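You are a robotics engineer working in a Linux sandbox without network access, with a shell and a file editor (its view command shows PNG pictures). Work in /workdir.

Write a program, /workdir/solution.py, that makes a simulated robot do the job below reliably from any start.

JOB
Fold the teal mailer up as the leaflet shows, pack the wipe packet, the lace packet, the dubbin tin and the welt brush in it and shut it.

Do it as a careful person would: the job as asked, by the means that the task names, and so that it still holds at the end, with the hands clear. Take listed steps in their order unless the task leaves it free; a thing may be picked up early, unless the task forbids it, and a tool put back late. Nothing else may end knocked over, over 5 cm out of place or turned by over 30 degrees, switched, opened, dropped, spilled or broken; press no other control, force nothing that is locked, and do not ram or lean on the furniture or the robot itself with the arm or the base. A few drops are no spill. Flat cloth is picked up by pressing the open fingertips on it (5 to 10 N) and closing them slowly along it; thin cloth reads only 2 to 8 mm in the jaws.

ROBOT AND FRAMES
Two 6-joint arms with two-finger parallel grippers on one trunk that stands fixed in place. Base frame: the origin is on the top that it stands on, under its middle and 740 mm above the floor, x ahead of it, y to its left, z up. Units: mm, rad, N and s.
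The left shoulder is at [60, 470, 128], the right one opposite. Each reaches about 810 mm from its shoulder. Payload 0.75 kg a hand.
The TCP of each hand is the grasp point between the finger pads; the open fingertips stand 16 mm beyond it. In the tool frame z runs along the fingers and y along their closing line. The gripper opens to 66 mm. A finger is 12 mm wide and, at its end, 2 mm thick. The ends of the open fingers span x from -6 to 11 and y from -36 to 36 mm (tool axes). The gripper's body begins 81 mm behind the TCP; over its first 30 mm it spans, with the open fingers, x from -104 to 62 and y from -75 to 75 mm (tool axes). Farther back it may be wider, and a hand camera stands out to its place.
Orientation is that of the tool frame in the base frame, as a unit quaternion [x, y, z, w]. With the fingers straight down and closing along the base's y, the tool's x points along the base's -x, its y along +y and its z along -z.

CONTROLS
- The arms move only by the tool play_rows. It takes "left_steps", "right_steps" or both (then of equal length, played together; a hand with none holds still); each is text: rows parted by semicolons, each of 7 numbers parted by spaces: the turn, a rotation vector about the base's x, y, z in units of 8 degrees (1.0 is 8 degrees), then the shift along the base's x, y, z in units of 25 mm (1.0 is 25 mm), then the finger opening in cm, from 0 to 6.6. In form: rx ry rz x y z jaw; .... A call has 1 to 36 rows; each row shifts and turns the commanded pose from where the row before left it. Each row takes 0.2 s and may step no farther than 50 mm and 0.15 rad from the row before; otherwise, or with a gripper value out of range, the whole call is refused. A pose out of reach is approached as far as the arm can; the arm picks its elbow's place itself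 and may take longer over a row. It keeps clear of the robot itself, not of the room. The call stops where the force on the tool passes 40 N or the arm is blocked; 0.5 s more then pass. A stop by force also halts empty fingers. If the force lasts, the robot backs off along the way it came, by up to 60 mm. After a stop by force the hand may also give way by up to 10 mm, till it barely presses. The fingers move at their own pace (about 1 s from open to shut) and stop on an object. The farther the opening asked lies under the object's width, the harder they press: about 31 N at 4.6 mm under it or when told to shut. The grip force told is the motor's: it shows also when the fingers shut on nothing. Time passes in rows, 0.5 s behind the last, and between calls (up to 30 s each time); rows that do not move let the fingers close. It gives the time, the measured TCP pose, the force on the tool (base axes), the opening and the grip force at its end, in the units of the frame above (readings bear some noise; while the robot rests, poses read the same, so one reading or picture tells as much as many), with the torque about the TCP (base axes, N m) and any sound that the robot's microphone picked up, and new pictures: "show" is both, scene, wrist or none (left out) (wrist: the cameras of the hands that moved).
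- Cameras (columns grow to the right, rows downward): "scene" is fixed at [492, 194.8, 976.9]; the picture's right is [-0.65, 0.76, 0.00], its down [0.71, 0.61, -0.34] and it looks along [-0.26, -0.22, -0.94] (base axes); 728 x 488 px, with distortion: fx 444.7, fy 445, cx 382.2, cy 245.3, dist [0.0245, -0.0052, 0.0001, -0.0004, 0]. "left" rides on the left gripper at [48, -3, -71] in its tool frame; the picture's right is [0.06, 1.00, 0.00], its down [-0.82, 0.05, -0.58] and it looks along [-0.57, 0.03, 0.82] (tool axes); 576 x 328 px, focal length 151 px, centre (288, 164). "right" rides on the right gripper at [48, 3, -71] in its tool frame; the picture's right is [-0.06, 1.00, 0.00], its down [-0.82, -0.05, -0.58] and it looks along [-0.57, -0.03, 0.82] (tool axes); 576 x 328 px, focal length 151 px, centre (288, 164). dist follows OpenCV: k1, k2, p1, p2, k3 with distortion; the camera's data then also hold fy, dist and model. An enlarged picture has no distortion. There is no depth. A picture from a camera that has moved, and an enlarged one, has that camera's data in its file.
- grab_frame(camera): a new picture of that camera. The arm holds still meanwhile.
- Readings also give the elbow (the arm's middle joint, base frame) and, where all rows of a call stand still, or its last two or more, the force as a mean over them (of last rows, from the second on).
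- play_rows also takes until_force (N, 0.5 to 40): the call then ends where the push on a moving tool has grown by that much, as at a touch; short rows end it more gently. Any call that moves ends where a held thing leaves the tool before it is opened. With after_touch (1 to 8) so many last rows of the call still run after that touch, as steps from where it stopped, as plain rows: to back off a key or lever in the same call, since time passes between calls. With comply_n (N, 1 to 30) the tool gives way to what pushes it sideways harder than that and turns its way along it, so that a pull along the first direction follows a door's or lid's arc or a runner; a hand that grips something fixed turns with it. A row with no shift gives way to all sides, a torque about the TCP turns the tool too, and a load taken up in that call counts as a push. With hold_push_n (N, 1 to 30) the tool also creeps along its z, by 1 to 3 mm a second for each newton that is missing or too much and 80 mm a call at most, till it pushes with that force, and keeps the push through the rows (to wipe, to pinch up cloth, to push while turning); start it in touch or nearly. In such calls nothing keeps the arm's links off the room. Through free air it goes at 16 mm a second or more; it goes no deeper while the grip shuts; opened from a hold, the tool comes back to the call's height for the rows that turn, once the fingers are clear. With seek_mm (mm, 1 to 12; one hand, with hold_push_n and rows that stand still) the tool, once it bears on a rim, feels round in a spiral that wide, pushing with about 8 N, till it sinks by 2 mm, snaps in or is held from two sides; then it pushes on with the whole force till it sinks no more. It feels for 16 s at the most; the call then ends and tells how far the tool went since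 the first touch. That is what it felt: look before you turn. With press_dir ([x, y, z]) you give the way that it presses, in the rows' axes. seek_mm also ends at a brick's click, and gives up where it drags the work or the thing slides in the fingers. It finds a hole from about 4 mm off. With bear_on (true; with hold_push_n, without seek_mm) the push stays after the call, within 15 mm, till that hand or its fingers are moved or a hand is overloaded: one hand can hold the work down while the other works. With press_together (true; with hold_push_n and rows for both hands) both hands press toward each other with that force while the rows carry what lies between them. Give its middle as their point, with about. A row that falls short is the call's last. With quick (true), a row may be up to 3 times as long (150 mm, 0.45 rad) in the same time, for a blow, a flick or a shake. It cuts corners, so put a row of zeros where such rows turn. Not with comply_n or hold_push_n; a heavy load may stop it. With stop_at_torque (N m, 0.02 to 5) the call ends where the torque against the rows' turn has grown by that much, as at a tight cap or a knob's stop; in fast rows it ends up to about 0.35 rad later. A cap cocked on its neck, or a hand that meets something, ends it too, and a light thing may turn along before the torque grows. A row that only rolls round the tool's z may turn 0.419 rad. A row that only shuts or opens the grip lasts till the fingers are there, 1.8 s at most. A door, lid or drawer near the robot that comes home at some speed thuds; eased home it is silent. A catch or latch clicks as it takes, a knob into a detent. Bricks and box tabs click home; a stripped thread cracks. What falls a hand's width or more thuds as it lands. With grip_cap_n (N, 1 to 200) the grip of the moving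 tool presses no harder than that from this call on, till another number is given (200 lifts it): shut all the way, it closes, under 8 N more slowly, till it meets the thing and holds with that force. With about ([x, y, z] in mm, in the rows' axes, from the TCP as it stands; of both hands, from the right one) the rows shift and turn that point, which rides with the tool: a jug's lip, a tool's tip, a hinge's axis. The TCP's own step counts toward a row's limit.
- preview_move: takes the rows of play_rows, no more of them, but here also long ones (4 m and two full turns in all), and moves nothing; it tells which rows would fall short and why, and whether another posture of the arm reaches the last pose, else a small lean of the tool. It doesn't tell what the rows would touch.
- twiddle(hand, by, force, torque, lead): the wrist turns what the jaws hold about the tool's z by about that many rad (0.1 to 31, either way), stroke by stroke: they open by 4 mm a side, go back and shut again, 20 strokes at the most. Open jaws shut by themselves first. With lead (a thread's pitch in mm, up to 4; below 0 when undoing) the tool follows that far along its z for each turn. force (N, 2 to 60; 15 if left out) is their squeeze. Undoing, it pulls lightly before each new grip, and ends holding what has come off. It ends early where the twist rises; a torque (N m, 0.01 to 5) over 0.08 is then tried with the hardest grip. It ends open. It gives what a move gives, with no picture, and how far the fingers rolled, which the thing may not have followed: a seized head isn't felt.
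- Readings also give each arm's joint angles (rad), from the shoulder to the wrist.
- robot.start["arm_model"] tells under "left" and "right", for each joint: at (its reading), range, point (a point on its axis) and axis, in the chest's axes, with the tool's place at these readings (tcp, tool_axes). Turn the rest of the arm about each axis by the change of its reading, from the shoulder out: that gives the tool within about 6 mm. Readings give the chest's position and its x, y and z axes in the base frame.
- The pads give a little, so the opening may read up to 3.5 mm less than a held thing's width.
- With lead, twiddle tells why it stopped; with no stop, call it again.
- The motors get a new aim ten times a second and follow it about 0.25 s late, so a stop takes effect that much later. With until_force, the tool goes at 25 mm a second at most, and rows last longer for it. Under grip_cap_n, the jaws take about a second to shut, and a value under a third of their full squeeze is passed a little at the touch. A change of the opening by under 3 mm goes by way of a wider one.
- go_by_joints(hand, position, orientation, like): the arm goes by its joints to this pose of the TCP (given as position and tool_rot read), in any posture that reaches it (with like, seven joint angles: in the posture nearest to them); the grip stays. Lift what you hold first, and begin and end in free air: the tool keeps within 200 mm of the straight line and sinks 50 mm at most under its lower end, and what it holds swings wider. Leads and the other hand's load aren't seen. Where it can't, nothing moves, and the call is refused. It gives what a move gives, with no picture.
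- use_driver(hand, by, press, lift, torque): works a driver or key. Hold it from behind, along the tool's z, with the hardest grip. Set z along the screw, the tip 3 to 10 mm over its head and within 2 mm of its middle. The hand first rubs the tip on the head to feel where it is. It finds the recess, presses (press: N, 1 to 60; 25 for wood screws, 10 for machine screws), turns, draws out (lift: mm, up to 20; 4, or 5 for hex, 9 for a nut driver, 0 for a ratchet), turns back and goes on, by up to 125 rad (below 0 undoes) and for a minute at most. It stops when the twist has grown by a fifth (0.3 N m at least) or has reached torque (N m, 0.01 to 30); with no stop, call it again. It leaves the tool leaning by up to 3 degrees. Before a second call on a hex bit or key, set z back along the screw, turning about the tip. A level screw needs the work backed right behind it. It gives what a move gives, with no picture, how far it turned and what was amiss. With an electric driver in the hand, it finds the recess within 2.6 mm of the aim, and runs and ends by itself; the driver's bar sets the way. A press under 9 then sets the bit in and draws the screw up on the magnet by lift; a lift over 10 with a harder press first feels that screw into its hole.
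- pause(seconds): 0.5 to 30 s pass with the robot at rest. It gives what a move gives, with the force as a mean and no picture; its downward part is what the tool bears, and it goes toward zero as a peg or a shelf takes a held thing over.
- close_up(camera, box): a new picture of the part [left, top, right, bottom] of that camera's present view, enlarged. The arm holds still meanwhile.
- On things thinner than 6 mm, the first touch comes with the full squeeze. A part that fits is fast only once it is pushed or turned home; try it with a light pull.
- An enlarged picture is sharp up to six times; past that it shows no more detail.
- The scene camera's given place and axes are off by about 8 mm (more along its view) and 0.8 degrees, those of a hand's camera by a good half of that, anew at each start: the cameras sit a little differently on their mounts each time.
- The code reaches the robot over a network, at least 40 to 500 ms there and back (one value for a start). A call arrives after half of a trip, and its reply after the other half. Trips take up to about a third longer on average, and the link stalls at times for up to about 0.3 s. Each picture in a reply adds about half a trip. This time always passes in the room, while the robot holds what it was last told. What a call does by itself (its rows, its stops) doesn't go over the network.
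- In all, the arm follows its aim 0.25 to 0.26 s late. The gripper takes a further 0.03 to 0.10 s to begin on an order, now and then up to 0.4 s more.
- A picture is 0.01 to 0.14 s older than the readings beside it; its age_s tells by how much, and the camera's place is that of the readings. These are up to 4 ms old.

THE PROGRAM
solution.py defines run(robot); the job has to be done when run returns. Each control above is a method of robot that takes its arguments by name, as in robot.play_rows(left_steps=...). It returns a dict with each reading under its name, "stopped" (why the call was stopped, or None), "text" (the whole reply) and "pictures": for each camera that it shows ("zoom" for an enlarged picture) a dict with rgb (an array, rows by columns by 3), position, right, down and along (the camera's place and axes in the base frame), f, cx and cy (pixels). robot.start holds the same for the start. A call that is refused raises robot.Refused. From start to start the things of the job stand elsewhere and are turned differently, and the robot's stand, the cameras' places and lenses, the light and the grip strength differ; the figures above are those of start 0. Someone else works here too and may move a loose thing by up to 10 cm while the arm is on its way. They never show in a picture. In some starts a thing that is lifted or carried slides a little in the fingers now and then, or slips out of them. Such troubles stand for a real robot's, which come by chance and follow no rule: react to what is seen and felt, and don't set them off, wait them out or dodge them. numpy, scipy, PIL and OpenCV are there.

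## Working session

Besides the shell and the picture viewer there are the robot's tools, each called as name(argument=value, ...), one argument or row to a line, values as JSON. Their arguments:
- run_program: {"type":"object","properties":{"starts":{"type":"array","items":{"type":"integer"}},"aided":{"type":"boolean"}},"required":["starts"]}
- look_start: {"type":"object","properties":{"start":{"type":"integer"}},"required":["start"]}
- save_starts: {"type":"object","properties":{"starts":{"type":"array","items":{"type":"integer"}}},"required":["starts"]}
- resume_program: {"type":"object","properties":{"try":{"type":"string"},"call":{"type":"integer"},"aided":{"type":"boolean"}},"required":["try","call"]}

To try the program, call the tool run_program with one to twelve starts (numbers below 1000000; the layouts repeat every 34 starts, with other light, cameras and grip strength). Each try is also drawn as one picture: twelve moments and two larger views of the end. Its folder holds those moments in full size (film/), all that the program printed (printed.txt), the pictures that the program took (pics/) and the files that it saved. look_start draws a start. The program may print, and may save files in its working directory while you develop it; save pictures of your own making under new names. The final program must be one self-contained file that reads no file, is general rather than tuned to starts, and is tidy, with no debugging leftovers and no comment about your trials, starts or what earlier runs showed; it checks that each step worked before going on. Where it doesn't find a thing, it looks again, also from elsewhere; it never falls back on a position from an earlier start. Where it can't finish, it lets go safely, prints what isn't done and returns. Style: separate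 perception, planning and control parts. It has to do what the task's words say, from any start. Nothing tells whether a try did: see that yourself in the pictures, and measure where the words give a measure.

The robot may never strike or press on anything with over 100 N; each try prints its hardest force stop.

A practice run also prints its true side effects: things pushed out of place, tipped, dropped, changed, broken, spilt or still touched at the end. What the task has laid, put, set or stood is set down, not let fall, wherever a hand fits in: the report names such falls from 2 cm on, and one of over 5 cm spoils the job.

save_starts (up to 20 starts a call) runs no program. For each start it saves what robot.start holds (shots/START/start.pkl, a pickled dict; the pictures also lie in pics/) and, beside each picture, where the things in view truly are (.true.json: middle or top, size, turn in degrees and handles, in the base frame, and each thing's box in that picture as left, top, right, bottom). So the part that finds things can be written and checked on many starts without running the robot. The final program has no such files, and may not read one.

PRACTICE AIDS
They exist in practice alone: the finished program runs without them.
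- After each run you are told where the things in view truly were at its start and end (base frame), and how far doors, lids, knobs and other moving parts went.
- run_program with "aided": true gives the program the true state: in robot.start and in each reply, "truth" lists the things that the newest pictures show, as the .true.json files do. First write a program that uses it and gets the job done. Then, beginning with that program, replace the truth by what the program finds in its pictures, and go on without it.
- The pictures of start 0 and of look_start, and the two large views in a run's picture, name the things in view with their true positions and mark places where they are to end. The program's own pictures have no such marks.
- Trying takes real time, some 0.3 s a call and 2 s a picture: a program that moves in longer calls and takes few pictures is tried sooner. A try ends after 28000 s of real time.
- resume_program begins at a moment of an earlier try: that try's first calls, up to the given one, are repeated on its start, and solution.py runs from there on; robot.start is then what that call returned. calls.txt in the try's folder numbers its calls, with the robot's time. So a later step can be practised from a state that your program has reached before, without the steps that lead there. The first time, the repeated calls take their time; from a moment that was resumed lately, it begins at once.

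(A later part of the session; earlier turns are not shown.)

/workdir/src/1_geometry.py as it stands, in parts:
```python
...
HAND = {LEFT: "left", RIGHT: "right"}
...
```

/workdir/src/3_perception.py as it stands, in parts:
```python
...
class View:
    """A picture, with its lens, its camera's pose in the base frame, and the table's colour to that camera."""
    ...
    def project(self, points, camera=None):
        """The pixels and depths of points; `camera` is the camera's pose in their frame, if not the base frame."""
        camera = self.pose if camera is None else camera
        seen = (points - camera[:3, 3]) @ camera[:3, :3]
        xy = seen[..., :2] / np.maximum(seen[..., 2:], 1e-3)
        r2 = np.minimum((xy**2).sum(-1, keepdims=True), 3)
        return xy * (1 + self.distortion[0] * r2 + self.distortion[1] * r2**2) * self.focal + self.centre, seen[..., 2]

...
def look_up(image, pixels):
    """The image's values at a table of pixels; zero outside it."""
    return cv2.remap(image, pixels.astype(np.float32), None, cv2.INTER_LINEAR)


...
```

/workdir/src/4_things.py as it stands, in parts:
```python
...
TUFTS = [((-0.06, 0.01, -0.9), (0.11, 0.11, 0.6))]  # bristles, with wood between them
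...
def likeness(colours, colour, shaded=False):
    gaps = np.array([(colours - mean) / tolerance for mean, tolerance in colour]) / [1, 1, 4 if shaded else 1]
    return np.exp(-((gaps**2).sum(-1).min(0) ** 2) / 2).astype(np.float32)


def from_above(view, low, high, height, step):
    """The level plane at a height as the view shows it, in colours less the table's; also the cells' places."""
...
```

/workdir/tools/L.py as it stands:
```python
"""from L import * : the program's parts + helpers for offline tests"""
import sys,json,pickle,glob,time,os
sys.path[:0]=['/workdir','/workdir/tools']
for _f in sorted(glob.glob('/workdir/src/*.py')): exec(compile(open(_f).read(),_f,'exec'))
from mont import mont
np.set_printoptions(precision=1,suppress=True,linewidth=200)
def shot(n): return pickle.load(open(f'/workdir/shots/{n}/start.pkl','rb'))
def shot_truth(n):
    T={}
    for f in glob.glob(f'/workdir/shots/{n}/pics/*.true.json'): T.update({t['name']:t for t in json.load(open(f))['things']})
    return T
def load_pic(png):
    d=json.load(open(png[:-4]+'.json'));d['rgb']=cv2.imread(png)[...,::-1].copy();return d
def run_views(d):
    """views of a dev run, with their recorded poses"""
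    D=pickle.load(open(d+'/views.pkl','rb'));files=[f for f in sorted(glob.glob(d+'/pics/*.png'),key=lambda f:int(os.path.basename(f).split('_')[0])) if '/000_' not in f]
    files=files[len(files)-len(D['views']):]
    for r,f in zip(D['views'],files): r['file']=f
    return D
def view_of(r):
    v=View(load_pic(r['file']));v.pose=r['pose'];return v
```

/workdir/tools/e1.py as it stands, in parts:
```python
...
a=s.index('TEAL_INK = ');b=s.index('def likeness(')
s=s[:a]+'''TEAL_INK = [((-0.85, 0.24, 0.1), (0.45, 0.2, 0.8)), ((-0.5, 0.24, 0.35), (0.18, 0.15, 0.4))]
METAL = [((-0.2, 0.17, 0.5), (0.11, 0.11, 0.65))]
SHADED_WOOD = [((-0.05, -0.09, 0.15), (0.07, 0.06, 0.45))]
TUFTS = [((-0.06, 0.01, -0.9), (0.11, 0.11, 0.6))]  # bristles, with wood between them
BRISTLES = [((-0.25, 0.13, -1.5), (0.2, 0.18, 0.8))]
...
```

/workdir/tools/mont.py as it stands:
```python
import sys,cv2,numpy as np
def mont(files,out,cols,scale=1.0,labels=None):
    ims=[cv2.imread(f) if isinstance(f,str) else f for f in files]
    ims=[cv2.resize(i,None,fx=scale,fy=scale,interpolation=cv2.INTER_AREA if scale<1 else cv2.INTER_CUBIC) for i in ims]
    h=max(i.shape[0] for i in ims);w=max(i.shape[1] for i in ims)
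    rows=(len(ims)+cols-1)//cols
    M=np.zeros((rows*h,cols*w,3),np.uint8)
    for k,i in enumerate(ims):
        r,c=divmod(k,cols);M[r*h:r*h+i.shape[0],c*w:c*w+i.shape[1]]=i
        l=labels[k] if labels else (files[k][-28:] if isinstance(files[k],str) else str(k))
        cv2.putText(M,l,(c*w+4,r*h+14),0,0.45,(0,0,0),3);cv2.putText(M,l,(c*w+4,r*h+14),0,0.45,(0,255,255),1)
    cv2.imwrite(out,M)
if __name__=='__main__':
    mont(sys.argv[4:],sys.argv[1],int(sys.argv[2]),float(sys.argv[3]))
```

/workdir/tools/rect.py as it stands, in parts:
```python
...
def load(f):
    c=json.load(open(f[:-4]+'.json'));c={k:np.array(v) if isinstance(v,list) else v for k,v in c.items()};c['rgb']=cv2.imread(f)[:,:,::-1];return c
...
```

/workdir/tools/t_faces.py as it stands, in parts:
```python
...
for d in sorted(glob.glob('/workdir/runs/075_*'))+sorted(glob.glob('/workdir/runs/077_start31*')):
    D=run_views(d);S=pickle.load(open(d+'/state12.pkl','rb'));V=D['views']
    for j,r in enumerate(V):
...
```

```bash
cd /workdir; show(){ awk -v a="$2" 'index($0,"TESTDROP " a){f=1} f&&/^STEP/{exit} f' runs/078_start$1/log.txt | grep -vE "SPOT.* (0\.[0-2][0-9]|-0\.00) " | cut -c1-135; }; echo == 300; show 300 lace; echo == 302; show 302 wipe; echo == 303; show 303 wipe
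```

```text
== 300
TESTDROP lace packet 60 -> (3 60 12) tilt 0 yaw -178.0 view 162
pack the lace packet: test drop
 release:1643 #558 t912 l(2 57 113) e(2 -3 -1) F(0 -0 -3) w66
 release:1643 #561 t918 r(59 -331 200) e(2 -2 0) F(-1 -0 1) w66
 LOOK39 #566 (172 -1 0) err(-1.1 -1.1 0.2) agree 0.86 cpu1
 SPOT v184 lace packet f0 0.57 (174 49 3) true (175 59 12) dyaw -2 tilt 0
 SPOT v184 lace packet f0 0.56 (171 47 20) true (175 59 12) dyaw -0 tilt 0
 SPOT v184 lace packet f1 0.52 (174 55 3) true (175 59 12) dyaw 2 tilt 0
 SPOT v184 lace packet f1 0.45 (171 52 20) true (175 59 12) dyaw 6 tilt 0
 SPOT v184 lace packet f2 0.41 (168 44 3) true (175 59 12) dyaw -2 tilt 0
 SPOT v184 lace packet f2 0.37 (166 43 20) true (175 59 12) dyaw -2 tilt 0
 SPOT v187 lace packet f0 0.33 (148 36 3) true (175 59 12) dyaw -90 tilt 0
 SPOT v187 lace packet f0 0.32 (165 33 20) true (175 59 12) dyaw -28 tilt 0
 SPOT v187 lace packet f1 0.34 (157 38 3) true (175 59 12) dyaw -86 tilt 0
 SPOT v187 lace packet f1 0.32 (157 30 20) true (175 59 12) dyaw -89 tilt 0
 SPOT v188 lace packet f0 0.67 (174 50 3) true (175 59 12) dyaw -1 tilt 0
 SPOT v188 lace packet f0 0.64 (170 48 20) true (175 59 12) dyaw -0 tilt 0
 SPOT v188 lace packet f1 0.60 (174 53 3) true (175 59 12) dyaw 0 tilt 0
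 SPOT v188 lace packet f1 0.51 (171 54 20) true (175 59 12) dyaw 6 tilt 0
 SPOT v188 lace packet f2 0.46 (173 47 3) true (175 59 12) dyaw -2 tilt 0
 SPOT v188 lace packet f2 0.40 (171 48 20) true (175 59 12) dyaw -2 tilt 0
 LOOK40 #616 (165 -20 0) err(-1.5 -1.0 -0.7) agree 0.87 cpu1
 SPOT v192 lace packet f0 0.64 (168 30 3) true (168 39 12) dyaw -1 tilt 0
 SPOT v192 lace packet f0 0.62 (164 29 20) true (168 39 12) dyaw -0 tilt 0
 SPOT v192 lace packet f1 0.58 (168 36 3) true (168 39 12) dyaw 2 tilt 0
 SPOT v192 lace packet f1 0.49 (165 35 20) true (168 39 12) dyaw 6 tilt 0
 SPOT v192 lace packet f2 0.43 (165 27 3) true (168 39 12) dyaw -2 tilt 0
 SPOT v192 lace packet f2 0.32 (166 31 20) true (168 39 12) dyaw -16 tilt 0
 LOOK41 #630 (159 -38 0) err(-1.4 -1.1 0.2) agree 0.86 cpu1
 SPOT v196 lace packet f0 0.63 (161 11 3) true (162 21 12) dyaw -1 tilt 0
 SPOT v196 lace packet f0 0.61 (158 10 20) true (162 21 12) dyaw -0 tilt 0
 SPOT v196 lace packet f1 0.57 (161 17 3) true (162 21 12) dyaw 2 tilt 0
 SPOT v196 lace packet f1 0.49 (158 16 20) true (162 21 12) dyaw 6 tilt 0
 SPOT v196 lace packet f2 0.44 (157 8 3) true (162 21 12) dyaw -2 tilt 0
 SPOT v196 lace packet f2 0.39 (157 9 20) true (162 21 12) dyaw -2 tilt 0
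 LOOK42 #646 (154 -54 -0) err(-1.3 -1.3 -0.1) agree 0.86 cpu1
 SPOT v200 lace packet f0 0.62 (156 -5 3) true (157 4 12) dyaw -2 tilt 0
 SPOT v200 lace packet f0 0.60 (152 -6 20) true (157 4 12) dyaw -0 tilt 0
 SPOT v200 lace packet f1 0.57 (156 1 3) true (157 4 12) dyaw 1 tilt 0
 SPOT v200 lace packet f1 0.48 (152 -1 20) true (157 4 12) dyaw 6 tilt 0
 SPOT v200 lace packet f2 0.43 (153 -8 3) true (157 4 12) dyaw -2 tilt 0
 SPOT v200 lace packet f2 0.39 (152 -8 20) true (157 4 12) dyaw -2 tilt 0
== 302
TESTDROP wipe packet 60 -> (6 57 12) tilt 0 yaw 180.0 view 134
pack the wipe packet: test drop
 release:1643 #456 t843 l(-2 59 113) e(-2 -1 -1) F(0 -1 -1) w66 | (176 -2 2) -1 
 release:1643 #459 t850 r(84 -249 190) e(-1 -1 0) F(0 0 0) w66
 LOOK36 #464 (171 -1 -0) err(-5.0 1.0 0.7) agree 0.89 cpu1
 SPOT v156 wipe packet f0 0.82 (171 48 3) true (177 56 12) dyaw 0 tilt 0
 SPOT v156 wipe packet f1 0.82 (171 57 3) true (177 56 12) dyaw 0 tilt 0
 SPOT v156 wipe packet f2 0.39 (166 55 3) true (177 56 12) dyaw 31 tilt 0
 SPOT v159 wipe packet f0 0.43 (158 42 3) true (177 56 12) dyaw -48 tilt 0
 SPOT v159 wipe packet f1 0.47 (161 40 3) true (177 56 12) dyaw -89 tilt 0
 SPOT v159 wipe packet f2 0.35 (159 36 3) true (177 56 12) dyaw 34 tilt 0
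 SPOT v160 wipe packet f0 0.90 (171 48 3) true (177 56 12) dyaw -1 tilt 0
 SPOT v160 wipe packet f1 0.79 (171 57 3) true (177 56 12) dyaw 0 tilt 0
 SPOT v160 wipe packet f2 0.38 (168 57 3) true (177 56 12) dyaw 28 tilt 0
 LOOK37 #514 (166 -17 -1) err(-4.6 0.6 0.3) agree 0.88 cpu1
 SPOT v164 wipe packet f0 0.86 (167 31 3) true (172 39 12) dyaw 1 tilt 0
 SPOT v164 wipe packet f1 0.81 (167 40 3) true (172 39 12) dyaw 0 tilt 0
 SPOT v164 wipe packet f2 0.40 (163 39 3) true (172 39 12) dyaw 31 tilt 0
 LOOK38 #530 (161 -34 -1) err(-4.6 1.2 0.4) agree 0.89 cpu1
 SPOT v168 wipe packet f0 0.86 (161 14 3) true (167 23 12) dyaw 0 tilt 0
 SPOT v168 wipe packet f1 0.81 (161 23 3) true (167 23 12) dyaw 2 tilt 0
 SPOT v168 wipe packet f2 0.40 (156 21 3) true (167 23 12) dyaw 30 tilt 0
 LOOK39 #546 (157 -49 -1) err(-4.8 1.0 0.2) agree 0.88 cpu1
 SPOT v172 wipe packet f0 0.85 (158 -1 3) true (163 7 12) dyaw 0 tilt 0
 SPOT v172 wipe packet f1 0.83 (158 8 3) true (163 7 12) dyaw 1 tilt 0
 SPOT v172 wipe packet f2 0.40 (152 7 3) true (163 7 12) dyaw 31 tilt 0
== 303
TESTDROP wipe packet 95 -> (2 46 12) tilt 180 yaw -179.0 view 137
pack the wipe packet: test drop
 release:1643 #452 t716 l(1 94 114) e(1 -1 -0) F(-0 -1 -2) w66 | (175 -2 2) 0  inner+=97
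 release:1643 #455 t721 r(79 -247 189) e(1 2 -1) F(0 0 -0) w66
 LOOK36 #460 (172 -1 0) err(-3.2 0.9 0.1) agree 0.64 cpu1
 SPOT v159 wipe packet f0 0.68 (171 36 3) true (174 45 12) dyaw 0 tilt 180
 SPOT v159 wipe packet f1 0.92 (171 46 3) true (174 45 12) dyaw 0 tilt 180
 SPOT v159 wipe packet f2 0.50 (161 55 3) true (174 45 12) dyaw 0 tilt 180
 SPOT v162 wipe packet f0 0.55 (151 38 3) true (174 45 12) dyaw -89 tilt 180
 SPOT v162 wipe packet f1 0.64 (158 40 3) true (174 45 12) dyaw 83 tilt 180
 SPOT v162 wipe packet f2 0.34 (163 37 3) true (174 45 12) dyaw 46 tilt 180
 SPOT v163 wipe packet f0 0.68 (171 36 3) true (174 45 12) dyaw -1 tilt 180
 SPOT v163 wipe packet f1 0.93 (171 46 3) true (174 45 12) dyaw 0 tilt 180
 SPOT v163 wipe packet f2 0.50 (161 33 3) true (174 45 12) dyaw 0 tilt 180
 LOOK37 #510 (168 -17 -0) err(-2.9 0.6 -0.1) agree 0.62 cpu1
 SPOT v167 wipe packet f0 0.69 (168 20 3) true (171 29 12) dyaw 0 tilt 180
 SPOT v167 wipe packet f1 0.93 (168 30 3) true (171 29 12) dyaw 0 tilt 180
 SPOT v167 wipe packet f2 0.51 (157 41 3) true (171 29 12) dyaw 0 tilt 180
 LOOK38 #526 (164 -33 -0) err(-2.2 1.1 -0.2) agree 0.59 cpu1
 SPOT v171 wipe packet f0 0.67 (163 24 3) true (166 13 12) dyaw 0 tilt 180
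 SPOT v171 wipe packet f1 0.92 (163 15 3) true (166 13 12) dyaw 0 tilt 180
 SPOT v171 wipe packet f2 0.51 (153 25 3) true (166 13 12) dyaw 0 tilt 180
 LOOK39 #542 (160 -49 -0) err(-3.3 0.7 -0.4) agree 0.61 cpu1
 SPOT v175 wipe packet f0 0.68 (160 -12 3) true (163 -3 12) dyaw 0 tilt 180
 SPOT v175 wipe packet f1 0.93 (160 -2 3) true (163 -3 12) dyaw 0 tilt 180
 SPOT v175 wipe packet f2 0.50 (150 9 3) true (163 -3 12) dyaw 0 tilt 180
```

```bash
cd /workdir/tools; cat > /tmp/v.py <<'EOF'
from L import *
ims=[]
for n,i in ((300,188),(302,160),(301,None),(304,None)):
    d=f'/workdir/runs/078_start{n}';D=run_views(d);V=D['views']
    if i is None:
        lo=199 if n==301 else 219
        i=[j for j in range(lo,len(V)) if V[j]['by']=='close_look'][6]
    print(n,i,V[i]['pose'][:3,3]);ims.append(cv2.resize(cv2.imread(V[i]['file']),(720,410)))
cv2.imwrite('/workdir/view/a.png',np.vstack([np.hstack(ims[:2]),np.hstack(ims[2:])]))
EOF
PYTHONPATH=. python3 /tmp/v.py; cd ..; show(){ awk -v a="$2" 'index($0,"TESTDROP " a){f=1} f&&/^STEP/{exit} f' runs/078_start$1/log.txt | grep -vE "SPOT.* (0\.[0-2][0-9]|-0\.00) " | cut -c1-135; }; echo == 301; show 301 dubbin | head -24; echo == 304; show 304 dubbin; show 304 welt | head -40
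```

```text
== 301
TESTDROP dubbin tin -70 -> (-37 -80 30) tilt 88 yaw -2.0 view 199
pack the dubbin tin: test drop
 release:1643 #622 t1015 l(29 249 190) e(0 -1 -0) F(-0 -0 1) w66
 release:1643 #625 t1020 r(-1 -71 117) e(-1 -1 3) F(1 2 -1) w66
 LOOK42 #630 (172 0 0) err(3.6 0.2 0.0) agree 0.87 cpu1
 SPOT v221 dubbin tin f1 0.30 (153 -23 20) true (134 -80 30) dyaw 2 tilt 88
pack the dubbin tin: the dubbin tin is not clearly seen
 release:1643 #669 t1075 l(27 250 189) e(-1 0 -1) F(1 0 1) w66
 release:1643 #672 t1080 r(28 -250 189) e(0 -0 -1) F(2 1 0) w66
 LOOK43 #677 (172 0 0) err(3.6 0.2 0.0) agree 0.85 cpu1
 SPOT v246 dubbin tin f1 0.30 (154 -23 20) true (134 -80 30) dyaw 2 tilt 88
pack the dubbin tin: the dubbin tin is not clearly seen
 release:1643 #716 t1134 l(27 249 189) e(-1 -0 -1) F(1 -1 -0) w66
 release:1643 #719 t1139 r(30 -251 189) e(2 -1 -1) F(1 1 0) w66
 LOOK44 #724 (172 0 0) err(3.6 0.1 0.0) agree 0.87 cpu1
 SPOT v271 dubbin tin f1 0.30 (152 -30 3) true (134 -80 30) dyaw 2 tilt 88
 SPOT v271 dubbin tin f1 0.30 (153 -23 20) true (134 -80 30) dyaw 2 tilt 88
pack the dubbin tin: the dubbin tin is not clearly seen
 release:1643 #763 t1192 l(26 250 190) e(-2 0 -0) F(1 -1 0) w66
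 release:1643 #766 t1196 r(29 -252 189) e(1 -2 -1) F(-0 1 0) w66
SKIPPED pack the dubbin tin
== 304
TESTDROP dubbin tin -40 -> (3 -28 29) tilt 0 yaw -59.0 view 185
pack the dubbin tin: test drop
 release:1643 #617 t879 l(28 252 190) e(-0 2 0) F(1 0 -0) w66
 release:1643 #620 t884 r(-1 -39 115) e(-1 1 1) F(1 2 -1) w66
 LOOK39 #625 (172 -1 0) err(-1.5 1.2 0.1) agree 0.69 cpu1
 SPOT v207 dubbin tin f0 0.42 (174 -34 3) true (174 -29 29) dyaw 59 tilt 0
 SPOT v207 dubbin tin f0 0.38 (174 -28 20) true (174 -29 29) dyaw 59 tilt 0
 SPOT v210 dubbin tin f0 0.65 (176 -26 3) true (174 -29 29) dyaw 59 tilt 0
 SPOT v210 dubbin tin f0 0.61 (173 -26 20) true (174 -29 29) dyaw 59 tilt 0
 SPOT v210 dubbin tin f1 0.37 (177 -23 3) true (174 -29 29) dyaw 59 tilt 0
 SPOT v211 dubbin tin f0 0.66 (176 -27 3) true (174 -29 29) dyaw 59 tilt 0
 SPOT v211 dubbin tin f0 0.62 (173 -27 20) true (174 -29 29) dyaw 59 tilt 0
 SPOT v211 dubbin tin f1 0.37 (177 -24 3) true (174 -29 29) dyaw 59 tilt 0
 SPOT v212 dubbin tin f0 0.53 (165 -31 20) true (166 -33 29) dyaw 59 tilt 0
TESTDROP welt brush -70 -> (2 -77 16) tilt 90 yaw 0.0 view 219
pack the welt brush: test drop
 release:1643 #710 t982 l(28 252 191) e(-1 1 1) F(0 0 -0) w66 | (173 -3 2) 0 
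 release:1643 #713 t986 r(-0 -67 116) e(-0 3 2) F(1 2 -1) w66
 LOOK41 #718 (172 -2 0) err(-1.5 1.2 0.0) agree 0.68 cpu1
 SPOT v240 welt brush f2 0.41 (161 113 0) true (173 -78 16) dyaw 0 tilt 90
 SPOT v243 welt brush f2 0.42 (162 -116 0) true (173 -78 16) dyaw 0 tilt 90
 SPOT v244 welt brush f0 0.30 (171 -81 3) true (173 -78 16) dyaw 9 tilt 90
 SPOT v244 welt brush f1 0.30 (171 -80 3) true (173 -78 16) dyaw 9 tilt 90
 SPOT v244 welt brush f2 0.40 (172 -81 3) true (173 -78 16) dyaw 10 tilt 90
 SPOT v244 welt brush f2 0.34 (168 -78 20) true (173 -78 16) dyaw 9 tilt 90
 SPOT v244 welt brush f3 0.53 (170 -75 3) true (173 -78 16) dyaw 0 tilt 90
 SPOT v244 welt brush f3 0.40 (164 -72 20) true (173 -78 16) dyaw 0 tilt 90
 SPOT v245 welt brush f2 0.39 (172 -80 3) true (173 -78 16) dyaw 11 tilt 90
 SPOT v245 welt brush f2 0.33 (167 -81 20) true (173 -78 16) dyaw -9 tilt 90
 SPOT v245 welt brush f3 0.35 (171 -77 3) true (173 -78 16) dyaw -1 tilt 90
 LOOK42 #768 (172 -2 0) err(-1.4 1.1 0.0) agree 0.68 cpu1
 SPOT v249 welt brush f0 0.32 (174 -71 3) true (174 -75 16) dyaw -9 tilt 72
 SPOT v249 welt brush f2 0.36 (174 -74 3) true (174 -75 16) dyaw 10 tilt 72
 SPOT v249 welt brush f2 0.31 (170 -74 20) true (174 -75 16) dyaw 9 tilt 72
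 SPOT v249 welt brush f3 0.35 (172 -71 3) true (174 -75 16) dyaw 0 tilt 72
 LOOK43 #784 (172 -2 0) err(-1.1 1.0 0.1) agree 0.65 cpu0
 SPOT v253 welt brush f0 0.32 (173 -74 3) true (175 -75 16) dyaw -13 tilt 72
 SPOT v253 welt brush f2 0.36 (175 -74 3) true (175 -75 16) dyaw -12 tilt 72
 SPOT v253 welt brush f2 0.31 (172 -76 20) true (175 -75 16) dyaw -9 tilt 72
 SPOT v253 welt brush f3 0.36 (173 -71 3) true (175 -75 16) dyaw -1 tilt 72
 LOOK44 #800 (172 -2 0) err(-1.2 0.9 0.1) agree 0.67 cpu0
 SPOT v257 welt brush f0 0.72 (183 -67 3) true (185 -69 13) dyaw 0 tilt 0
 SPOT v257 welt brush f0 0.59 (176 -67 20) true (185 -69 13) dyaw -3 tilt 0
 SPOT v257 welt brush f0 0.46 (172 -68 38) true (185 -69 13) dyaw 2 tilt 0
 SPOT v257 welt brush f1 0.43 (183 -67 3) true (185 -69 13) dyaw 0 tilt 0
 SPOT v257 welt brush f1 0.36 (176 -67 20) true (185 -69 13) dyaw -3 tilt 0
 SPOT v257 welt brush f2 0.80 (184 -67 3) true (185 -69 13) dyaw -1 tilt 0
 SPOT v257 welt brush f2 0.73 (180 -67 20) true (185 -69 13) dyaw 0 tilt 0
 SPOT v257 welt brush f2 0.58 (173 -68 38) true (185 -69 13) dyaw 2 tilt 0Traceback (most recent call last):
  File "/tmp/v.py", line 1, in <module>
    from L import *
  File "/workdir/tools/L.py", line 4, in <module>
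    for _f in sorted(glob.glob('/workdir/src/*.py')): exec(compile(open(_f).read(),_f,'exec'))
                                                      ~~~~^^^^^^^^^^^^^^^^^^^^^^^^^^^^^^^^^^^^
  File "/workdir/src/1_geometry.py", line 12, in <module>
    import cv2
ModuleNotFoundError: No module named 'cv2'
```

View /workdir/view/a.png

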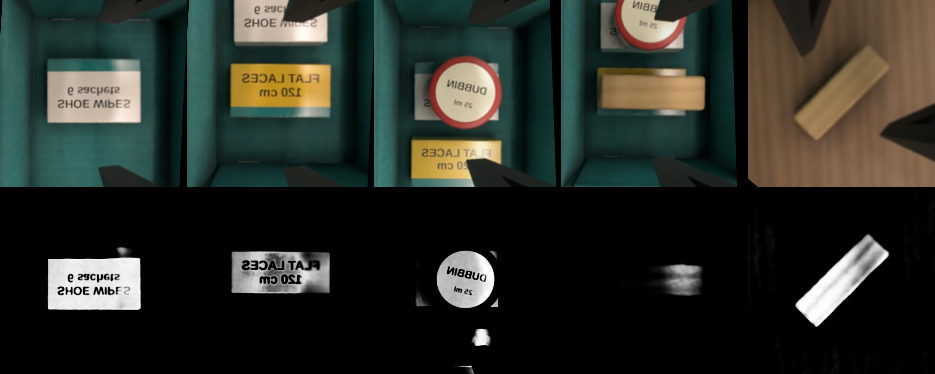

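```bash
cd /workdir/tools; cp /tmp/v.py t_v.py; python3 t_v.py
```

```text
300 188 [154.8  45.2 194.9]
302 160 [146.2  57.7 199.7]
301 225 [139.  -15.7 190.2]
304 245 [145.3 -76.9 201.9]
```

View /workdir/view/a.png

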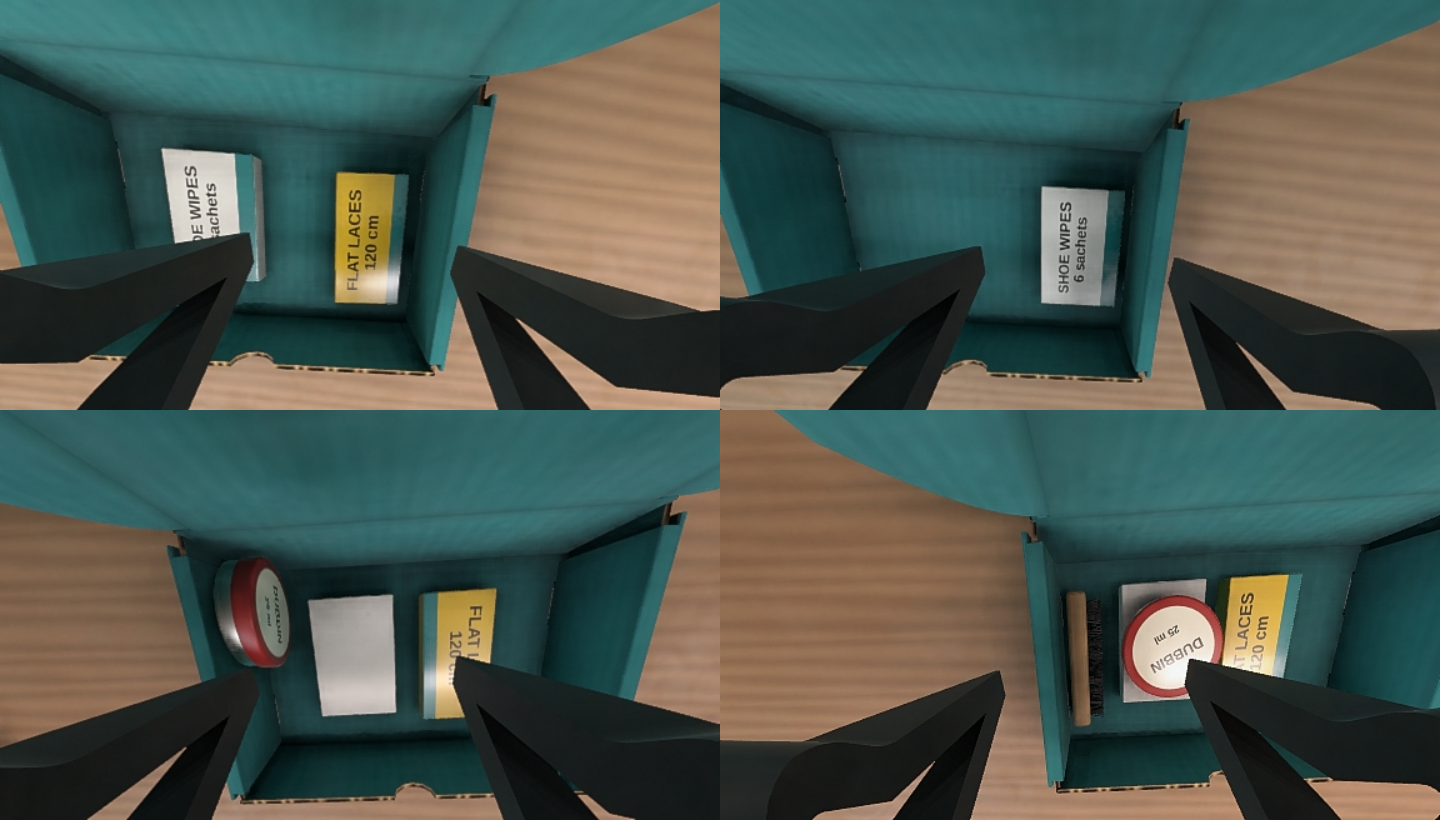

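```bash
cd /workdir; show(){ awk -v a="$2" 'index($0,"TESTDROP " a){f=1} f&&/^STEP/{exit} f' runs/078_start$1/log.txt | grep -vE "SPOT.* (0\.[0-2][0-9]|-0\.0[0-9]) |release:" | cut -c1-135; }; echo == 302; show 302 welt; echo == 303;  show 303 welt; echo == 304; grep -B6 -A22 "pack the lace packet: stopped" runs/078_start304/log.txt | grep -vE "SPOT.* (0\.[0-2][0-9]|-0\.0[0-9]) |release:" | cut -c1-150
```

```text
== 302
TESTDROP welt brush -115 -> (3 -117 10) tilt 0 yaw -3.0 view 236
pack the welt brush: test drop
 LOOK48 #781 (172 -0 0) err(-4.2 0.7 0.0) agree 0.82 cpu0
 SPOT v241 welt brush f0 0.38 (173 -117 0) true (175 -117 10) dyaw 0 tilt 0
 SPOT v243 welt brush f0 0.40 (172 -118 0) true (175 -117 10) dyaw 1 tilt 0
 SPOT v247 welt brush f0 0.43 (173 -117 0) true (175 -117 10) dyaw 0 tilt 0
 SPOT v249 welt brush f0 0.30 (172 -118 0) true (175 -117 10) dyaw 1 tilt 0
 SPOT v250 welt brush f0 0.37 (173 -117 0) true (175 -117 10) dyaw 0 tilt 0
 SPOT v253 welt brush f0 0.38 (173 -117 0) true (175 -117 10) dyaw 0 tilt 0
 SPOT v257 welt brush f2 0.38 (158 115 0) true (175 -117 10) dyaw 3 tilt 0
 SPOT v260 welt brush f1 0.59 (171 -116 0) true (175 -117 10) dyaw 1 tilt 0
 SPOT v262 welt brush f1 0.61 (171 -116 0) true (175 -117 10) dyaw 1 tilt 0
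 LOOK49 #831 (172 -0 0) err(-4.3 0.8 0.0) agree 0.89 cpu1
 SPOT v266 welt brush f0 0.32 (171 -140 0) true (174 -138 13) dyaw -11 tilt 90
 SPOT v266 welt brush f1 0.41 (170 -140 0) true (174 -138 13) dyaw -9 tilt 90
 SPOT v266 welt brush f2 0.43 (149 -113 0) true (174 -138 13) dyaw 6 tilt 90
 SPOT v266 welt brush f3 0.53 (170 -137 0) true (174 -138 13) dyaw 1 tilt 90
 LOOK50 #847 (172 -0 0) err(-4.2 0.8 0.0) agree 0.89 cpu1
 SPOT v270 welt brush f2 0.40 (163 -161 0) true (174 -158 10) dyaw 1 tilt 180
 SPOT v271 welt brush f2 0.35 (164 -150 0) true (174 -158 10) dyaw -1 tilt 180
 SPOT v272 welt brush f2 0.41 (163 -161 0) true (174 -158 10) dyaw -1 tilt 180
 SPOT v273 welt brush f2 0.43 (208 -156 0) true (174 -158 10) dyaw 0 tilt 180
pack the welt brush: the welt brush is not where it was
 LOOK51 #885 (172 -0 -0) err(-4.4 0.7 -0.0) agree 0.87 cpu1
 SPOT v294 welt brush f2 0.37 (159 114 0) true (174 -158 10) dyaw 1 tilt 180
 SPOT v297 welt brush f2 0.38 (202 -146 0) true (174 -158 10) dyaw 0 tilt 180
 SPOT v299 welt brush f2 0.37 (206 -145 0) true (174 -158 10) dyaw 0 tilt 180
 LOOK52 #935 (172 -0 0) err(-4.4 0.8 0.0) agree 0.88 cpu1
 SPOT v303 welt brush f0 0.34 (215 -168 0) true (218 -175 13) dyaw -11 tilt 90
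 SPOT v303 welt brush f1 0.32 (214 -168 0) true (218 -175 13) dyaw -11 tilt 90
 SPOT v303 welt brush f3 0.49 (213 -173 0) true (218 -175 13) dyaw 0 tilt 90
 SPOT v304 welt brush f3 0.52 (213 -172 0) true (218 -175 13) dyaw 0 tilt 90
pack the welt brush: the welt brush does not lie where it was put
 LOOK53 #966 (172 -0 0) err(-4.2 0.8 0.0) agree 0.88 cpu1
 SPOT v325 welt brush f2 0.37 (158 115 0) true (172 9 13) dyaw 0 tilt 0
 SPOT v326 welt brush f0 0.81 (166 11 3) true (172 9 13) dyaw 0 tilt 0
 SPOT v326 welt brush f0 0.67 (164 13 20) true (172 9 13) dyaw 2 tilt 0
 SPOT v326 welt brush f0 0.52 (155 14 38) true (172 9 13) dyaw -2 tilt 0
 SPOT v326 welt brush f1 0.80 (166 11 3) true (172 9 13) dyaw 0 tilt 0
 SPOT v326 welt brush f1 0.67 (161 13 20) true (172 9 13) dyaw 1 tilt 0
 SPOT v326 welt brush f1 0.52 (155 14 38) true (172 9 13) dyaw -3 tilt 0
 SPOT v326 welt brush f2 0.46 (167 10 3) true (172 9 13) dyaw 0 tilt 0
 SPOT v326 welt brush f2 0.47 (166 12 20) true (172 9 13) dyaw 1 tilt 0
 SPOT v326 welt brush f2 0.38 (164 14 38) true (172 9 13) dyaw -3 tilt 0
 SPOT v328 welt brush f2 0.38 (157 -114 0) true (172 9 13) dyaw 0 tilt 0
 SPOT v329 welt brush f0 0.76 (168 10 3) true (172 9 13) dyaw -1 tilt 0
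 SPOT v329 welt brush f0 0.63 (161 7 20) true (172 9 13) dyaw -2 tilt 0
 SPOT v329 welt brush f0 0.49 (160 3 38) true (172 9 13) dyaw 3 tilt 0
 SPOT v329 welt brush f1 0.64 (167 10 3) true (172 9 13) dyaw 0 tilt 0
 SPOT v329 welt brush f1 0.52 (161 6 20) true (172 9 13) dyaw 1 tilt 0
 SPOT v329 welt brush f1 0.41 (159 4 38) true (172 9 13) dyaw -3 tilt 0
 SPOT v329 welt brush f2 0.68 (168 12 3) true (172 9 13) dyaw 0 tilt 0
 SPOT v329 welt brush f2 0.62 (163 7 20) true (172 9 13) dyaw 0 tilt 0
 SPOT v329 welt brush f2 0.50 (157 4 38) true (172 9 13) dyaw 1 tilt 0
 SPOT v329 welt brush f3 0.32 (168 16 3) true (172 9 13) dyaw 5 tilt 0
 SPOT v329 welt brush f3 0.32 (169 10 20) true (172 9 13) dyaw 10 tilt 0
 SPOT v329 welt brush f3 0.32 (170 7 38) true (172 9 13) dyaw 11 tilt 0
 SPOT v330 welt brush f0 0.82 (166 10 3) true (172 9 13) dyaw 0 tilt 0
 SPOT v330 welt brush f0 0.67 (163 10 20) true (172 9 13) dyaw 2 tilt 0
 SPOT v330 welt brush f0 0.53 (153 10 38) true (172 9 13) dyaw 3 tilt 0
 SPOT v330 welt brush f1 0.81 (166 10 3) true (172 9 13) dyaw 0 tilt 0
 SPOT v330 welt brush f1 0.67 (163 10 20) true (172 9 13) dyaw 2 tilt 0
 SPOT v330 welt brush f1 0.53 (156 10 38) true (172 9 13) dyaw -3 tilt 0
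 SPOT v330 welt brush f2 0.56 (167 10 3) true (172 9 13) dyaw 0 tilt 0
 SPOT v330 welt brush f2 0.52 (162 10 20) true (172 9 13) dyaw -1 tilt 0
 SPOT v330 welt brush f2 0.41 (156 12 38) true (172 9 13) dyaw -1 tilt 0
== 303
TESTDROP welt brush -135 -> (1 -135 10) tilt 0 yaw -175.0 view 252
pack the welt brush: test drop
 LOOK46 #792 (172 -1 0) err(-3.1 0.4 0.3) agree 0.62 cpu0
 SPOT v257 welt brush f0 0.55 (171 -136 0) true (174 -136 10) dyaw 0 tilt 0
 SPOT v259 welt brush f0 0.70 (176 -135 0) true (174 -136 10) dyaw 0 tilt 0
 SPOT v260 welt brush f0 0.51 (171 -134 0) true (174 -136 10) dyaw 0 tilt 0
 SPOT v260 welt brush f1 0.87 (170 -134 0) true (174 -136 10) dyaw 0 tilt 0
 SPOT v260 welt brush f2 0.57 (157 -114 0) true (174 -136 10) dyaw -4 tilt 0
 LOOK47 #812 (172 -1 0) err(-3.1 0.5 0.4) agree 0.60 cpu0
 SPOT v264 welt brush f0 0.88 (173 -189 0) true (175 -191 10) dyaw 0 tilt 0
 SPOT v264 welt brush f1 0.88 (172 -189 0) true (175 -191 10) dyaw 0 tilt 0
 SPOT v265 welt brush f1 0.90 (171 -189 0) true (175 -191 10) dyaw 0 tilt 0
 SPOT v266 welt brush f1 0.88 (166 30 20) true (169 28 30) dyaw 0 tilt 0
== 304
 SPOT v163 wipe packet f1 0.93 (163 -29 3) true (165 -31 12) dyaw 0 tilt 180
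STEP 13 pack the lace packet #520 t767
 LOOK35 #523 (172 -1 0) err(-1.3 1.2 0.1) agree 0.68 cpu1
 SPOT v167 lace packet f0 0.65 (260 319 0) true (259 318 9) dyaw 0 tilt 0
  STOP stopped in row 14 (left hand): the held thing left the tool; the comma
  HEARD thud
pack the lace packet: stopped in row 14 (left hand): the held thing left the tool; the commanded pose is now the measured one
 LOOK36 #548 (172 -1 0) err(-1.4 1.3 0.1) agree 0.69 cpu1
 SPOT v171 lace packet f0 0.59 (174 138 0) true (174 136 9) dyaw 0 tilt 0
 SPOT v172 lace packet f0 0.62 (177 138 0) true (174 136 9) dyaw 0 tilt 0
 SPOT v174 lace packet f0 0.68 (173 138 0) true (174 136 9) dyaw -1 tilt 0
 SPOT v174 lace packet f1 0.61 (173 131 0) true (174 136 9) dyaw -2 tilt 0
 SPOT v174 lace packet f2 0.52 (172 140 0) true (174 136 9) dyaw 0 tilt 0
 LOOK37 #567 (171 -1 0) err(-1.5 1.1 0.1) agree 0.71 cpu1
 SPOT v178 lace packet f0 0.78 (176 188 0) true (176 187 9) dyaw 0 tilt 0
 SPOT v178 lace packet f1 0.71 (176 187 0) true (176 187 9) dyaw 0 tilt 0
 SPOT v178 lace packet f2 0.51 (177 179 0) true (176 187 9) dyaw 0 tilt 0
 SPOT v179 lace packet f0 0.68 (175 188 0) true (176 187 9) dyaw 0 tilt 0
 SPOT v180 lace packet f0 0.80 (166 19 3) true (167 26 12) dyaw 0 tilt 0
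STEP 14 pack the dubbin tin #594 t856
 LOOK38 #597 (171 -1 0) err(-1.6 1.0 0.0) agree 0.71 cpu1
 SPOT v184 dubbin tin f0 0.68 (271 -327 0) true (274 -329 9) dyaw 58 tilt 0
TESTDROP dubbin tin -40 -> (3 -28 29) tilt 0 yaw -59.0 view 185
pack the dubbin tin: test drop
```

```bash
cd /workdir/tools; cat > t_v.py <<'EOF'
from L import *
ims=[];rows=[]
for n,i,c,h in ((302,270,(174,-158),16),(302,272,(174,-158),16),(303,260,(165,-125),16),(302,257,(158,115),16),(301,None,None,16)):
    d=f'/workdir/runs/078_start{n}';D=run_views(d);V=D['views'];S=pickle.load(open(d+'/state12.pkl','rb'))
    if i is None: i=[j for j in range(280,len(V)) if V[j]['by']=='close_look'][-2];c=V[i]['truth']['welt brush']['centre'][:2]
    r=V[i];v=View(load_pic(r['file']),table=S['lens'][HAND[r['side']]]['table']);v.pose=r['pose']
    col,cells=from_above(v,np.array(c)-60,np.array(c)+60,h,0.4)
    im=look_up(v.image,v.project(cells)[0]);ims.append(np.uint8(np.clip(im[...,::-1]*(255 if im.max()<2 else 1),0,255)))
    rows.append(np.uint8(255*likeness(col,TUFTS))[...,None].repeat(3,2))
    print(n,i,'centre',col[135:165,100:200].mean((0,1)).round(2).tolist(),'sd',col[135:165,100:200].std((0,1)).round(2).tolist())
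cv2.imwrite('/workdir/view/a.png',np.vstack([np.hstack(ims),np.hstack(rows)]))
EOF
python3 t_v.py
```

```text
302 270 centre [-0.07999999821186066, 0.05000000074505806, -0.6899999976158142] sd [0.029999999329447746, 0.03999999910593033, 0.23000000417232513]
302 272 centre [-0.05999999865889549, 0.019999999552965164, -0.7300000190734863] sd [0.029999999329447746, 0.029999999329447746, 0.27000001072883606]
303 260 centre [-0.05000000074505806, -0.05000000074505806, -0.17000000178813934] sd [0.019999999552965164, 0.029999999329447746, 0.46000000834465027]
302 257 centre [-0.019999999552965164, 0.0, -0.3499999940395355] sd [0.009999999776482582, 0.009999999776482582, 0.07000000029802322]
301 307 centre [-0.019999999552965164, -0.03999999910593033, -0.8100000023841858] sd [0.029999999329447746, 0.029999999329447746, 0.3499999940395355]
```

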